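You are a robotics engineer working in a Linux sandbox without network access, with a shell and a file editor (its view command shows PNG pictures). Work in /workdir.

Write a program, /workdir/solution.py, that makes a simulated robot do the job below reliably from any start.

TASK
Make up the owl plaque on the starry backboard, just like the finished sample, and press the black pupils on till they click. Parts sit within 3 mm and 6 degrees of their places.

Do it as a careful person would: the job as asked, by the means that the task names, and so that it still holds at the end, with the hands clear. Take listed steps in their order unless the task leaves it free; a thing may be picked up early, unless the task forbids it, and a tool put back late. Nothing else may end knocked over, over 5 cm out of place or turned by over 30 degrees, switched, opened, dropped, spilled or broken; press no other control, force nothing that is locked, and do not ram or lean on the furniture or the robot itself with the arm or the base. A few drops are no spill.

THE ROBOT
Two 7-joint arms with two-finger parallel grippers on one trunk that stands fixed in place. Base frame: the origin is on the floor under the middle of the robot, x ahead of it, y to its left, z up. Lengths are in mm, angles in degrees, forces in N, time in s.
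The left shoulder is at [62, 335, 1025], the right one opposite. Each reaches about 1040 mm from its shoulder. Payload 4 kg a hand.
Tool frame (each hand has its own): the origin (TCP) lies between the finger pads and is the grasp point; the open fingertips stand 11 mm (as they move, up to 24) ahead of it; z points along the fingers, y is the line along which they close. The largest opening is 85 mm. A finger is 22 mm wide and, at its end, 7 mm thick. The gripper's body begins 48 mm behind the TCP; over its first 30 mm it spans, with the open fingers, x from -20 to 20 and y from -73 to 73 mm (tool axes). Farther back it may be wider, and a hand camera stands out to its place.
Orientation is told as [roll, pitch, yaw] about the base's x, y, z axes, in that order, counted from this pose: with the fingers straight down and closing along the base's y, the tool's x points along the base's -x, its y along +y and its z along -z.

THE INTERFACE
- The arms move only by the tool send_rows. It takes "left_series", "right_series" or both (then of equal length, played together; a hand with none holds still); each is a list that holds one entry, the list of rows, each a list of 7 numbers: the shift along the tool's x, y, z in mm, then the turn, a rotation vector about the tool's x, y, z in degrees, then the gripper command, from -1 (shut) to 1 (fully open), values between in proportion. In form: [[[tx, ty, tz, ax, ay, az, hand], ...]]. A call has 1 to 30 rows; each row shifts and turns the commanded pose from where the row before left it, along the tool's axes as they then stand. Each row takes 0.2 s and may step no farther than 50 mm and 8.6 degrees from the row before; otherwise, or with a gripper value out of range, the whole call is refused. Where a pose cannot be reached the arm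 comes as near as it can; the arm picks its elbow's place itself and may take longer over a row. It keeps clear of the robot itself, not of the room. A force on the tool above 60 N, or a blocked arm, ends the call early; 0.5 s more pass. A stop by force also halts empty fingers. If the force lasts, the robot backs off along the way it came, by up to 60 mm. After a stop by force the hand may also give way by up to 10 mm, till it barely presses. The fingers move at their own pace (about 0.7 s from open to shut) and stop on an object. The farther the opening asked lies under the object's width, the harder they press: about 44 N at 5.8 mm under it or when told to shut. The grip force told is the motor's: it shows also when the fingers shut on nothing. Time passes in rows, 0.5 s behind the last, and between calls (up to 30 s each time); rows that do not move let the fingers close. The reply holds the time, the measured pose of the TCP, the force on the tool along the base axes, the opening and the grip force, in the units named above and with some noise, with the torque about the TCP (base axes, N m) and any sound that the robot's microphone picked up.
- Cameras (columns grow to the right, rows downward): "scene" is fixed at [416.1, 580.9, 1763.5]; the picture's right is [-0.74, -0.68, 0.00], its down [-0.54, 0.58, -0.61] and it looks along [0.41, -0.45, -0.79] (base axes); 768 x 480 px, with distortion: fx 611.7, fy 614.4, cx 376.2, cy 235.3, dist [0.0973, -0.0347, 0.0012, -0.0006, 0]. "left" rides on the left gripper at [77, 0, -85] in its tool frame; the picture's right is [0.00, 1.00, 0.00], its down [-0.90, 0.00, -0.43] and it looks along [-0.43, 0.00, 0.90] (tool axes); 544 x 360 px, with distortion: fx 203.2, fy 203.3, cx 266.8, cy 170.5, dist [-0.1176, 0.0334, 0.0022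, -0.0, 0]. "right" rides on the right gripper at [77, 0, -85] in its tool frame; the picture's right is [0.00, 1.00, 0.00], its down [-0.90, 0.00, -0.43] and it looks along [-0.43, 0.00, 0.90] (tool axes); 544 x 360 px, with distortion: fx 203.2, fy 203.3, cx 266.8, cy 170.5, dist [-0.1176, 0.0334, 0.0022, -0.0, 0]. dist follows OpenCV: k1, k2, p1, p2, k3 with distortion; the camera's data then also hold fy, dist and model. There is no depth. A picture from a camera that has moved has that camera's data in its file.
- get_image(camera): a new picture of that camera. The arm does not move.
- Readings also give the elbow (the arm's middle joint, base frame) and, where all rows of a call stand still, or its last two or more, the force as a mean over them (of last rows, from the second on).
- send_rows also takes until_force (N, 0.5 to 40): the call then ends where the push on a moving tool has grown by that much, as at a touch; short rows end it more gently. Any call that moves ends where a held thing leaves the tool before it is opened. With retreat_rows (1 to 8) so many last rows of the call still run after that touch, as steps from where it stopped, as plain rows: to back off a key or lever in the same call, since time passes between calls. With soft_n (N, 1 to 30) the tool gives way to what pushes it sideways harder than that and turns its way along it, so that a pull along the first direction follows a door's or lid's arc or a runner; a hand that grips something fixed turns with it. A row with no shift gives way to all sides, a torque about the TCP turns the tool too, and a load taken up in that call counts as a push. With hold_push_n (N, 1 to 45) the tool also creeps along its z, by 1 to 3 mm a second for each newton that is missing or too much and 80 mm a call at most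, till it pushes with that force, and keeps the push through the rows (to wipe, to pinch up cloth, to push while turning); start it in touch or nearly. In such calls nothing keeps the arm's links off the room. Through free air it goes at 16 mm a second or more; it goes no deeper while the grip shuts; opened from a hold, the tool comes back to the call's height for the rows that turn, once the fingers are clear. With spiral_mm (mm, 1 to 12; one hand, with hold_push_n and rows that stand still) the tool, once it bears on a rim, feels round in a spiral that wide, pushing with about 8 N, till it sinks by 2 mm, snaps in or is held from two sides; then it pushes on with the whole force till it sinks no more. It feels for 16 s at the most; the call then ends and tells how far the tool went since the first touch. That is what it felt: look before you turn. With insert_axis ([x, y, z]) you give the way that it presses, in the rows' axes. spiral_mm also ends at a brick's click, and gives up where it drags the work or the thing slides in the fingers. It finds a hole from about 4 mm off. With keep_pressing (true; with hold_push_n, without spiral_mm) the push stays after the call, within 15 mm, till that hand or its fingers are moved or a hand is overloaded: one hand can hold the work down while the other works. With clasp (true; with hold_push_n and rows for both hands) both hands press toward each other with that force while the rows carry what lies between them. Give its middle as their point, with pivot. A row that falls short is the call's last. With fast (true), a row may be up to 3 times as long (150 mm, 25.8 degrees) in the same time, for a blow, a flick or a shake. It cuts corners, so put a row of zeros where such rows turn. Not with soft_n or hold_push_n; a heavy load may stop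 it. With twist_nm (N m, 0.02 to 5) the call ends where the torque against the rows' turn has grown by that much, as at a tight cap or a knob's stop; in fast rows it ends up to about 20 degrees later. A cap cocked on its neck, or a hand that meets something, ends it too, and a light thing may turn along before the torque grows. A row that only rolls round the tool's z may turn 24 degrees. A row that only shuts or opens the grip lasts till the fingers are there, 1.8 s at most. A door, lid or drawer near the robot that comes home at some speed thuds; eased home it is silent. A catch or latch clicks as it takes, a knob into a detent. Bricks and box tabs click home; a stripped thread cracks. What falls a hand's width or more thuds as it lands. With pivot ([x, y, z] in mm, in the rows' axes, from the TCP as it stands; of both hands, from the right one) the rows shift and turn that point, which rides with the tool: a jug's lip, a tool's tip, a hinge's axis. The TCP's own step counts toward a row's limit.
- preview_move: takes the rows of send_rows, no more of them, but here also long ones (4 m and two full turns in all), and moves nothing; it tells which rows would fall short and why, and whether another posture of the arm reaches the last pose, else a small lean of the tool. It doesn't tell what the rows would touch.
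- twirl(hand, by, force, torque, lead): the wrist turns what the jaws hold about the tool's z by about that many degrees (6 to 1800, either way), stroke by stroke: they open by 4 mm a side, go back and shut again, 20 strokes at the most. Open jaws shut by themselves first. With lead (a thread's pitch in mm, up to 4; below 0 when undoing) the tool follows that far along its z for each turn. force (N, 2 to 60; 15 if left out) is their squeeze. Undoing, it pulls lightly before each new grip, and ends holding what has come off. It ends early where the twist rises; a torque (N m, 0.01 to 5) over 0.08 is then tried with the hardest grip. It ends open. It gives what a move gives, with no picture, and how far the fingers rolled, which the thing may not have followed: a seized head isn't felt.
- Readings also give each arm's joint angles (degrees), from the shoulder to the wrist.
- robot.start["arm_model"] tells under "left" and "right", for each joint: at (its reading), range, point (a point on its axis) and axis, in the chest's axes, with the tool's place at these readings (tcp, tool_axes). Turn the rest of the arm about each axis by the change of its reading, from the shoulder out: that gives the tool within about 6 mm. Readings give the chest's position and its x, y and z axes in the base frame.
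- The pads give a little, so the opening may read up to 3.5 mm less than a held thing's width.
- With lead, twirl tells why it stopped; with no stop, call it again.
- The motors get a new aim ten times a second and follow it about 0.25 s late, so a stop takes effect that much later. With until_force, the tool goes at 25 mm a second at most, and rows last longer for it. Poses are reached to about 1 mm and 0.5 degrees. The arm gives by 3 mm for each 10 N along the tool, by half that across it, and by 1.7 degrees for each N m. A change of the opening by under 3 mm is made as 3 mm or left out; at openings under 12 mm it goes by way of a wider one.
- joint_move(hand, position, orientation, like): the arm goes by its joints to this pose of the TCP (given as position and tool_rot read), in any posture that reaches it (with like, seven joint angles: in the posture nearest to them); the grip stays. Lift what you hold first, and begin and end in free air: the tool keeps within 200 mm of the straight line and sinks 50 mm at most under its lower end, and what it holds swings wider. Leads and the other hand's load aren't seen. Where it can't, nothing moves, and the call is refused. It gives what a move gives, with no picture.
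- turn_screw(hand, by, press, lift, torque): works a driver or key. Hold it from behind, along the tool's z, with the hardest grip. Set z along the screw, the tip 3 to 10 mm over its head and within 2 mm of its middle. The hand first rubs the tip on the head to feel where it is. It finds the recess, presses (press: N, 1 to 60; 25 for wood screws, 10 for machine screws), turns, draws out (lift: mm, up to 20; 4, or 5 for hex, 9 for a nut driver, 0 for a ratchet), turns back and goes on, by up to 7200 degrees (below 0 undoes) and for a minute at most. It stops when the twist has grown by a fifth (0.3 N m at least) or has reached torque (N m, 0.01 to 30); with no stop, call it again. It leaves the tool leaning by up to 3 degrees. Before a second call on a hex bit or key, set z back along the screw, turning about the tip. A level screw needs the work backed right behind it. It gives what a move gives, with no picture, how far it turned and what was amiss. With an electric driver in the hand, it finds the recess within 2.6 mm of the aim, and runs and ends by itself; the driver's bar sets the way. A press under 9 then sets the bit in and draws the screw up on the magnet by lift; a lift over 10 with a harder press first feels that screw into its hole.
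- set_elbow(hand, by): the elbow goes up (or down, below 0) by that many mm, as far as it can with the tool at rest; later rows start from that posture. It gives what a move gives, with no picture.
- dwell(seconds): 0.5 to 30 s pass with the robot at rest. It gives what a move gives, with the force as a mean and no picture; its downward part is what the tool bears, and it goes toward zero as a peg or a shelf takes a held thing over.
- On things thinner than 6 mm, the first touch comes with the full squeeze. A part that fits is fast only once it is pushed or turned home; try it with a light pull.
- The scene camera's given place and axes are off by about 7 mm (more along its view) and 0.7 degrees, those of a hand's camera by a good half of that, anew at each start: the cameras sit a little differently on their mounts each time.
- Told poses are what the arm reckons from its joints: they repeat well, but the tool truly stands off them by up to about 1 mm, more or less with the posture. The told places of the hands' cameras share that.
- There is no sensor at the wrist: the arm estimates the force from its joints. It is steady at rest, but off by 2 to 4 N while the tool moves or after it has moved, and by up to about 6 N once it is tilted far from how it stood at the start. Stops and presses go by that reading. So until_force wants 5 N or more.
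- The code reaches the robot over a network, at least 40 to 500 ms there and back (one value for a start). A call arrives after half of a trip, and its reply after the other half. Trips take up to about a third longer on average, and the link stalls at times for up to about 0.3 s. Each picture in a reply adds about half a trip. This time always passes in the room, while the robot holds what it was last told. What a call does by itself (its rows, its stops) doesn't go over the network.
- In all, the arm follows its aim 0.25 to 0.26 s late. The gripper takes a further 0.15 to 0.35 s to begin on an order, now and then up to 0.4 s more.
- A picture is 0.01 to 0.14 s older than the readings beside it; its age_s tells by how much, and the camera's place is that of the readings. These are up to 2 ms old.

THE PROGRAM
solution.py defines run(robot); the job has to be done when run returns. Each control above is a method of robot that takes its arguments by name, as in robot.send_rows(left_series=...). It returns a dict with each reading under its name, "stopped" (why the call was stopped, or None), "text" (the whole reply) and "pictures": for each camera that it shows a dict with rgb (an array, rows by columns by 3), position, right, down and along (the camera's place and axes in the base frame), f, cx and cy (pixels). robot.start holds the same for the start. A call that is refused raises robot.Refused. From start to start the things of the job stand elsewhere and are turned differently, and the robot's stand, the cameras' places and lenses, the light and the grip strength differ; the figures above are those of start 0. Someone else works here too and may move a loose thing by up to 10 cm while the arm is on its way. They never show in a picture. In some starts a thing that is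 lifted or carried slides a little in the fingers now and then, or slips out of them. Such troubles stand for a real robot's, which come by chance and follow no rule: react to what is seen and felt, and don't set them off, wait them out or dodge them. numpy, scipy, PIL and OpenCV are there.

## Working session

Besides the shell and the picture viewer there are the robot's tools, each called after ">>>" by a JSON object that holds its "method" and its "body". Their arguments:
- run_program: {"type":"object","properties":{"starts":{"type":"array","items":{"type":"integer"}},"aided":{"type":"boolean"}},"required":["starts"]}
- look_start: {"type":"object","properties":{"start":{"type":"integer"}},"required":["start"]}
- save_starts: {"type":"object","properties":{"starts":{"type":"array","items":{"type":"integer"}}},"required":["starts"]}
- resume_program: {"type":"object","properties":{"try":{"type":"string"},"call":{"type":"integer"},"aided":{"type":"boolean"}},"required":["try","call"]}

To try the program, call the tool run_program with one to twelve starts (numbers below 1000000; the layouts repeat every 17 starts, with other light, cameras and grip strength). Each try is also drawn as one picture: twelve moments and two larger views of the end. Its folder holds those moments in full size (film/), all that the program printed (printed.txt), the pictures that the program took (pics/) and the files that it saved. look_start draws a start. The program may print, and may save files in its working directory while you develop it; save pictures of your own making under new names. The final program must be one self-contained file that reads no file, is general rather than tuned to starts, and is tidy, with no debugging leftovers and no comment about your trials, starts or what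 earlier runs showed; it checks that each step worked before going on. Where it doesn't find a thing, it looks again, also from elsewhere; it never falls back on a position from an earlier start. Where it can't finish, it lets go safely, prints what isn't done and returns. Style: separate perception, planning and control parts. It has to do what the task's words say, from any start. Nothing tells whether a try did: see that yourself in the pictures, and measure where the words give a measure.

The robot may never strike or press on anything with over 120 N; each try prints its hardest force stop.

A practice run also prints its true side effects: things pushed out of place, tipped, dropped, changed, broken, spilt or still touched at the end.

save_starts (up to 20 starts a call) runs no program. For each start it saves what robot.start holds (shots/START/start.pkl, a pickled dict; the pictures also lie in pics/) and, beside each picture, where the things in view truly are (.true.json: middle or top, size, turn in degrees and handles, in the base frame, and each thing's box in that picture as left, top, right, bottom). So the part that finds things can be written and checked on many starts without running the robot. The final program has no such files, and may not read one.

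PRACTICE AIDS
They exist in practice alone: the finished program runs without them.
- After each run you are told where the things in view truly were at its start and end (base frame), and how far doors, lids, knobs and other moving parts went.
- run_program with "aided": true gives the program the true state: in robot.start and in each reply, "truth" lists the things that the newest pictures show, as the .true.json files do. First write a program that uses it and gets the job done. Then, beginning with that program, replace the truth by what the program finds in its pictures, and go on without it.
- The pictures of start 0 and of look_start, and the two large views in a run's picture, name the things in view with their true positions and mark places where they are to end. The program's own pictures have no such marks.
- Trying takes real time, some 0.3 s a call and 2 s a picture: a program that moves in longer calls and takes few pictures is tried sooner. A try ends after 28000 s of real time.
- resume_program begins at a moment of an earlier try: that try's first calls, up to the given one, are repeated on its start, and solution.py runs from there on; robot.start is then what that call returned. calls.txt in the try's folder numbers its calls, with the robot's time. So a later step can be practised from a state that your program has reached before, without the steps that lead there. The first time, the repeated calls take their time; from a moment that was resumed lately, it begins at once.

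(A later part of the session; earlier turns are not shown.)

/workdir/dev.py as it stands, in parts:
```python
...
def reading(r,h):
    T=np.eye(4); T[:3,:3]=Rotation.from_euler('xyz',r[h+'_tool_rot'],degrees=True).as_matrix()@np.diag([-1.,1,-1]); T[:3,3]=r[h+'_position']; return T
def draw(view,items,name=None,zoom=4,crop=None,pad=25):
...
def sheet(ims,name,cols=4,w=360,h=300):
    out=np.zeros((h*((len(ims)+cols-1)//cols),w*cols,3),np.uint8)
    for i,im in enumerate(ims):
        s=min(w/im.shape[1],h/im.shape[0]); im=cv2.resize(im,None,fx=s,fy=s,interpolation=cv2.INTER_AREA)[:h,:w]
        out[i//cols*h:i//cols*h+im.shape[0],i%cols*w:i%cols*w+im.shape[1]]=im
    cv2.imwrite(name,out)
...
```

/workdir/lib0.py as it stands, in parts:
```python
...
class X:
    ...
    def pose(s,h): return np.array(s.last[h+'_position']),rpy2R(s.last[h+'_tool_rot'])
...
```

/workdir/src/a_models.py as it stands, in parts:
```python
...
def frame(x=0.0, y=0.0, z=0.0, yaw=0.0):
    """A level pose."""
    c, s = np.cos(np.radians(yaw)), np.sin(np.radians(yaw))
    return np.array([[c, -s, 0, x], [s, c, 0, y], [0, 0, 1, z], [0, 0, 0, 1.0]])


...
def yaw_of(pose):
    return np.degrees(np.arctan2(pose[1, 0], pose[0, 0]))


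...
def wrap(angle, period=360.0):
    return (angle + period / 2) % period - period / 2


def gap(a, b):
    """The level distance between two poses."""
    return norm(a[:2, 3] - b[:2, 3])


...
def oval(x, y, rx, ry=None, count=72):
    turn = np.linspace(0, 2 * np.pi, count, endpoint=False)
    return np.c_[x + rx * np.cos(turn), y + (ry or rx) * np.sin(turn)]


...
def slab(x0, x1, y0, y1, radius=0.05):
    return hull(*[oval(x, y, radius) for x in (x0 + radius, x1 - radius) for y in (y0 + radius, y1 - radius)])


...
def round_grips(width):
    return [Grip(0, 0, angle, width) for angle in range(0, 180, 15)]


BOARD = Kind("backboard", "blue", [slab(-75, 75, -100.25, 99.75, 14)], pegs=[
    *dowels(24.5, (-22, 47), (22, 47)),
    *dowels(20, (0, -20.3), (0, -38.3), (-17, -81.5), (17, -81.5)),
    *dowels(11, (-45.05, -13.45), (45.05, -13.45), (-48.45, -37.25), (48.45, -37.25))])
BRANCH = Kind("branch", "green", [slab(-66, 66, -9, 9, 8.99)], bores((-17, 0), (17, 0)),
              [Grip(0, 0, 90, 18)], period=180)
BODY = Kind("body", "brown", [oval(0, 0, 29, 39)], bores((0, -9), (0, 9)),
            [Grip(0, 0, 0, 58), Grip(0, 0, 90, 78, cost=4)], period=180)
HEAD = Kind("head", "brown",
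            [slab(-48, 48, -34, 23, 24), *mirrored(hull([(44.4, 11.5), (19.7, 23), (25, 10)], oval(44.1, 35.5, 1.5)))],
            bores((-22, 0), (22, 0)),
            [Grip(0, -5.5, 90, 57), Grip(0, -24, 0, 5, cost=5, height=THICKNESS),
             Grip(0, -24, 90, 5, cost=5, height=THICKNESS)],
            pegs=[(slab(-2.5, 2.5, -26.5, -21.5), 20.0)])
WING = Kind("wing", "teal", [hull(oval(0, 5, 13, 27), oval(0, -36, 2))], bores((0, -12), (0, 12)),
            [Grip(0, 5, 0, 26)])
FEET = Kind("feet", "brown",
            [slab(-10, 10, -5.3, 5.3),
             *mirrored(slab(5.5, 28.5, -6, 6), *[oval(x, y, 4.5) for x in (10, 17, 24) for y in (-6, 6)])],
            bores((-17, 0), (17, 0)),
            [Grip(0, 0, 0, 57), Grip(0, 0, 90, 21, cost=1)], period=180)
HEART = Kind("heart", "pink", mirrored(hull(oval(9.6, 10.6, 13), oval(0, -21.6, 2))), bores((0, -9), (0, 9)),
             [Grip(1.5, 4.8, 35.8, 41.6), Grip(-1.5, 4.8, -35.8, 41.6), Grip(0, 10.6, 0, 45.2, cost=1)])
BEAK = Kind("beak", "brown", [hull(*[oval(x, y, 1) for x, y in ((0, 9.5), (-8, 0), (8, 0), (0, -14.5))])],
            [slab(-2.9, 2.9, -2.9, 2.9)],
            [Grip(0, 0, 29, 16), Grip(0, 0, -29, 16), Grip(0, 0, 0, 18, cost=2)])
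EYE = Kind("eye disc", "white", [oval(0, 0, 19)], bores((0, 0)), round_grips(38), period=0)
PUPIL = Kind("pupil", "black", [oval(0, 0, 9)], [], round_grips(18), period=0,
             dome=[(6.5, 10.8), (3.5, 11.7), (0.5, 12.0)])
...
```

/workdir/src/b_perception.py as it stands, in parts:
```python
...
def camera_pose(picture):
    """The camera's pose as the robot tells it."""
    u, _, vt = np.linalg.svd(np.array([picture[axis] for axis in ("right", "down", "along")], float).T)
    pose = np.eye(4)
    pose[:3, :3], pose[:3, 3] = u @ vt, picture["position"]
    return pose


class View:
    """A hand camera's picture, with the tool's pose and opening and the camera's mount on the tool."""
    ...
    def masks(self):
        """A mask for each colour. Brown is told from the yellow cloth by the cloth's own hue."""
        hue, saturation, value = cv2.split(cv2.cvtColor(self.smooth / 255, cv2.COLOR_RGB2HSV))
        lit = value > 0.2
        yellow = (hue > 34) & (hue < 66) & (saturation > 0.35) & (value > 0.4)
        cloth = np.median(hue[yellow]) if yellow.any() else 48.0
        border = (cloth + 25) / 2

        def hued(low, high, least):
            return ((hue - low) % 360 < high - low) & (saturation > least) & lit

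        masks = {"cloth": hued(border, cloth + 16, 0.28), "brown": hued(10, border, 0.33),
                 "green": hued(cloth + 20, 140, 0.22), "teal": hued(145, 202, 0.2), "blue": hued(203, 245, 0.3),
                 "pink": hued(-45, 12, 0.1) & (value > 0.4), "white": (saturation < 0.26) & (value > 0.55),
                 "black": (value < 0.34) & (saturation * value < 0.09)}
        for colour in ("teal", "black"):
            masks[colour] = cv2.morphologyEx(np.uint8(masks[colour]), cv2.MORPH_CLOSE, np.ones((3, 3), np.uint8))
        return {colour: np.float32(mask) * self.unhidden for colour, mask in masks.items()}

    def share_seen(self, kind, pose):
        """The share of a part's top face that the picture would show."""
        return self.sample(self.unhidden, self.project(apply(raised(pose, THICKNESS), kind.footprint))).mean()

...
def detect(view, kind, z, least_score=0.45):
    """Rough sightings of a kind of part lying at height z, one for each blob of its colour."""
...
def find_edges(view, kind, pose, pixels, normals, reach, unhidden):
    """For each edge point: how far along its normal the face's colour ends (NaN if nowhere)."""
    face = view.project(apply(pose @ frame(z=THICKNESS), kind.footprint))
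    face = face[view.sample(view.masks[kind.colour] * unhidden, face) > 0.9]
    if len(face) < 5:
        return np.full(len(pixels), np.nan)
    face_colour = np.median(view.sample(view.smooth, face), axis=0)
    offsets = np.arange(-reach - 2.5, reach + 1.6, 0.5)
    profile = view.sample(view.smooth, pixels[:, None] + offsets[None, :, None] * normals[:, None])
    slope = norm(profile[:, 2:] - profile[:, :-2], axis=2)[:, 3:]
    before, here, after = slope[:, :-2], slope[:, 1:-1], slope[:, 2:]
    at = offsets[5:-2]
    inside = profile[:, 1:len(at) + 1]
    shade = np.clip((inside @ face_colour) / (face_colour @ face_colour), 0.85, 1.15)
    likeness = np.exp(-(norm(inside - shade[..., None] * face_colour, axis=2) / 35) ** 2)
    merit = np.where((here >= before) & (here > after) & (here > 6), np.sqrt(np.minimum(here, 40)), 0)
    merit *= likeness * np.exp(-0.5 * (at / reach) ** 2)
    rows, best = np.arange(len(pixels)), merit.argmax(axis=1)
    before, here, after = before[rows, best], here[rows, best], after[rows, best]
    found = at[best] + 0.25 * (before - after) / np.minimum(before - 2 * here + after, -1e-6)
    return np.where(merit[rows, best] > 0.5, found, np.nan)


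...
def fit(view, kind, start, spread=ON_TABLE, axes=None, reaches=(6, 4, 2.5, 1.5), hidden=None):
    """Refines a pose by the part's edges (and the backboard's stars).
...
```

View /workdir/v/a.png

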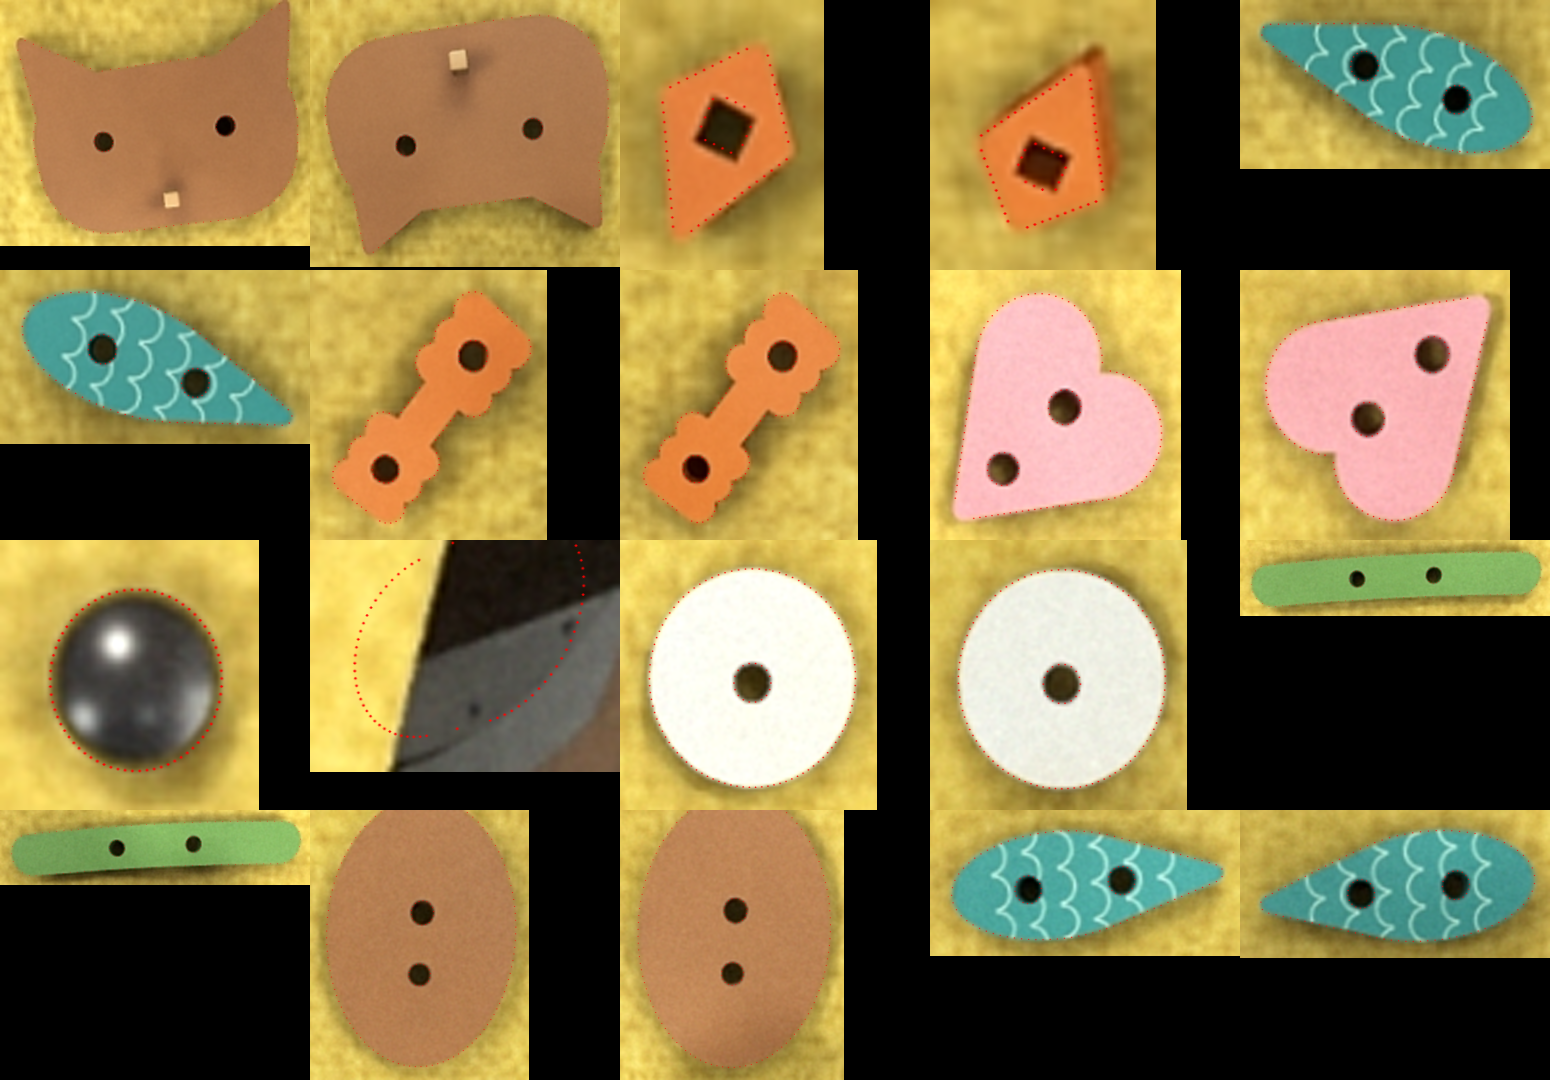

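```bash
cd /workdir; python3 - <<'E'
s=open('src/b_perception.py').read()
s=s.replace('''        cloth = np.median(hue[yellow]) if yellow.any() else 48.0
        border = (cloth + 25) / 2
''','''        chroma = saturation * value
        cloth, cloth_chroma, cloth_value = (
            np.median([hue[yellow], chroma[yellow], value[yellow]], axis=1) if yellow.any() else (48, 0.5, 0.8))
        border = (cloth + 25) / 2
''')
s=s.replace('''"black": (value < 0.34) & (saturation * value < 0.09)}''','''"black": (value < 0.75 * cloth_value) & (chroma < 0.4 * cloth_chroma)}''')
s=s.replace('''        for colour in ("teal", "black"):
            masks[colour] = cv2.morphologyEx(np.uint8(masks[colour]), cv2.MORPH_CLOSE, np.ones((3, 3), np.uint8))
''','''        for colour in ("teal", "black"):
            masks[colour] = cv2.morphologyEx(np.uint8(masks[colour]), cv2.MORPH_CLOSE, np.ones((5, 5), np.uint8))
''')
s=s.replace("(face_colour @ face_colour), 0.85, 1.15)","(face_colour @ face_colour), *((0.1, 2.5) if kind.dome else (0.85, 1.15)))")
open('src/b_perception.py','w').write(s)
s=open('src/a_models.py').read()
s=s.replace("slab(-2.9, 2.9, -2.9, 2.9)","slab(-3.0, 3.0, -3.0, 3.0)").replace('[oval(0, 0, 9)], [], round_grips(18)','[oval(0, 0, 8.8)], [], round_grips(18)')
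open('src/a_models.py','w').write(s)
E
cat > t3.py <<'E'
from dev import *
import sys,collections
N={'branch':BRANCH,'body':BODY,'head':HEAD,'wing':WING,'feet':FEET,'heart':HEART,'beak':BEAK,'eye disc':EYE,'pupil':PUPIL,'backboard':BOARD}
T=collections.defaultdict(list); F=collections.defaultdict(list)
for s in range(0,57,2):
    r=pickle.load(open(f'shots/{s}/start.pkl','rb')); things={}
    for c in('scene','left','right'):
        for t in json.load(open(f'shots/{s}/pics/000_{c}.true.json'))['things']:
            for n in N:
                if n in t['name'] and 'sample' not in t['name']: things[tuple(t['centre'])]=(N[n],frame(*t['centre'][:2],760,t['yaw']))
    for h in('left','right'):
        p=r['pictures'][h]; tool=reading(r,h); v=View(p,tool,inv(tool)@camera_pose(p),85)
        for k in N.values():
            S=detect(v,k,760,0.3); S=[(x,fit(v,k,x.pose,reaches=(3,2,1.5))) for x in S]; mine=[P for kk,P in things.values() if kk is k]
            for P in mine:
                if v.share_seen(k,P)>0.97 and gap(P,v.camera)<330:
                    m=[(x.score,f.score,abs(wrap(yaw_of(f.pose)-yaw_of(P),k.period or 1))) for x,f in S if gap(x.pose,P)<22]
                    T[k.name].append((*(max(m) if m else (0,0,0)),s,h))
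            for x,f in S:
                if all(gap(x.pose,P)>22+k.radius/2 for P in mine): F[k.name].append((x.score,f.score,s,h,*np.round(x.pose[:2,3])))
fm=lambda L:' '.join('('+','.join(('%.2f'%a if abs(a)<1.01 else '%d'%a) if not isinstance(a,str) else a[0] for a in x)+')' for x in L)
for k in T:
    print(k,len(T[k]),'median',np.round(np.median([x[:3] for x in T[k]],0),2),'worst',fm(sorted(T[k],key=lambda x:x[0]+x[1])[:4]),'yaw',fm(sorted(T[k],key=lambda x:-x[2])[:2])); print('    false',fm(sorted(F[k],key=lambda x:-x[0]-x[1])[:4]))
E
time python3 t3.py
```

```text
wing 54 median [0.78 0.97 0.26] worst (0.69,0.88,1,34,r) (0.77,0.80,1,34,l) (0.74,0.88,0.69,2,r) (0.66,0.97,0.03,36,r) yaw (0.77,0.80,1,34,l) (0.77,0.98,1,6,r)
    false (0.65,0.51,54,l,741,-356) (0.42,0.67,20,l,730,-336) (0.39,0.53,6,r,832,-579) (0.45,0.47,56,l,803,-483)
heart 25 median [0.82 1.   0.47] worst (0.75,0.58,121,0.00,l) (0.75,0.61,120,34,l) (0.75,1.00,0.63,6,l) (0.77,1.00,0.12,48,l) yaw (0.75,0.58,121,0.00,l) (0.75,0.61,120,34,l)
    false (0.50,0.76,6,r,894,323) (0.50,0.71,26,r,908,345) (0.45,0.69,2,r,760,368) (0.43,0.66,22,l,764,493)
beak 30 median [0.92 0.85 2.55] worst (0.92,0.67,1,12,r) (0.91,0.69,4,38,r) (0.93,0.70,1,44,r) (0.93,0.71,3,16,l) yaw (0.86,0.85,169,4,r) (0.90,0.78,16,24,r)
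    false (0.72,0.87,10,l,808,-325) (0.72,0.84,52,r,721,-352) (0.76,0.77,26,l,604,-437) (0.74,0.78,12,l,546,-228)
pupil 43 median [0.81 1.   0.23] worst (0.54,0.94,0.36,4,r) (0.49,1.00,0.19,38,l) (0.69,0.95,0.29,14,l) (0.71,0.93,0.37,12,l) yaw (0.81,0.96,0.50,46,l) (0.68,1.00,0.49,54,r)
    false (0.69,0.93,36,l,703,353) (0.76,0.83,2,l,660,-404) (0.64,0.92,42,l,700,-431) (0.79,0.77,50,l,716,-294)
branch 15 median [0.9  0.97 0.5 ] worst (0.88,0.91,0.03,32,l) (0.82,0.97,0.73,2,l) (0.87,0.93,0.78,6,l) (0.84,0.97,0.51,36,l) yaw (0.87,0.93,0.78,6,l) (0.82,0.97,0.73,2,l)
    false (0.45,0.33,50,r,672,359) (0.37,0.34,10,l,719,235) (0.35,0.30,44,l,716,236) (0.38,0.24,56,l,721,-207)
body 20 median [0.97 0.97 0.62] worst (0.98,0.89,0.61,22,l) (0.93,0.95,0.55,6,l) (0.97,0.94,0.49,50,l) (0.96,0.95,1,2,l) yaw (0.96,0.99,2,32,l) (0.97,0.99,1,16,l)
    false (0.87,0.49,40,l,703,-241) (0.61,0.69,4,l,703,-174) (0.69,0.58,4,r,708,-174) (0.63,0.58,6,r,699,-215)
head 24 median [0.96 0.97 0.24] worst (0.53,0.99,0.36,32,r) (0.94,0.88,0.02,2,r) (0.94,0.96,0.50,30,r) (0.98,0.93,0.91,14,r) yaw (0.97,0.98,1,24,r) (0.98,0.93,0.91,14,r)
    false (0.66,0.60,12,l,645,352) (0.66,0.57,4,l,686,164) (0.66,0.54,16,l,641,227) (0.71,0.47,46,r,647,337)
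backboard 15 median [0.85 0.92 0.43] worst (0.88,0.33,175,8,l) (0.84,0.63,179,44,l) (0.74,0.92,0.21,48,l) (0.79,0.87,0.69,36,r) yaw (0.92,0.88,179,28,l) (0.91,0.84,179,24,l)
    false 
feet 25 median [0.9  0.95 0.37] worst (0.85,0.86,0.71,4,r) (0.91,0.88,0.35,24,r) (0.94,0.86,0.37,26,r) (0.89,0.91,0.84,50,r) yaw (0.93,0.96,0.96,14,r) (0.92,0.92,0.92,36,r)
    false (0.64,0.65,10,l,763,-376) (0.60,0.64,54,l,651,-452) (0.78,0.43,40,r,707,-268) (0.64,0.52,54,l,703,-394)
eye disc 49 median [0.95 1.   0.04] worst (0.00,0.00,0.00,24,l) (0.85,1.00,0.03,36,r) (0.86,1.00,0.05,24,r) (0.89,1.00,0.24,2,r) yaw (0.91,1.00,0.27,16,l) (0.95,1.00,0.25,20,r)
    false (0.80,0.86,54,l,704,337) (0.58,0.91,34,l,674,123) (0.62,0.79,14,l,782,244) (0.55,0.83,20,l,699,351)
real	1m4.522s
user	1m3.688s
sys	0m0.650s
```

```bash
cd /workdir; cat > t4.py <<'E'
from dev import *
ims=[]
for s,h,k,x,y in[(0,'left',HEART,685,133),(24,'left',EYE,672,107),(36,'left',PUPIL,703,353),(2,'left',PUPIL,660,-404),(50,'left',PUPIL,716,-294),(54,'left',EYE,704,337),(34,'left',EYE,674,123),(38,'left',PUPIL,713,344),(10,'left',BEAK,808,-325),(52,'right',BEAK,721,-352),(32,'right',HEAD,740,-171),(4,'right',BEAK,593,-211)]:
    r=pickle.load(open(f'shots/{s}/start.pkl','rb')); p=r['pictures'][h]; tool=reading(r,h); v=View(p,tool,inv(tool)@camera_pose(p),85)
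    S=[q for q in detect(v,k,760,0.3) if norm(q.pose[:2,3]-[x,y])<25]
    ims.append(draw(v,[(k,S[0].pose if S else frame(x,y,760))],zoom=5,pad=22))
sheet(ims,'v/a.png',4,330,270)
E
python3 t4.py
```

```text
(no output)
```

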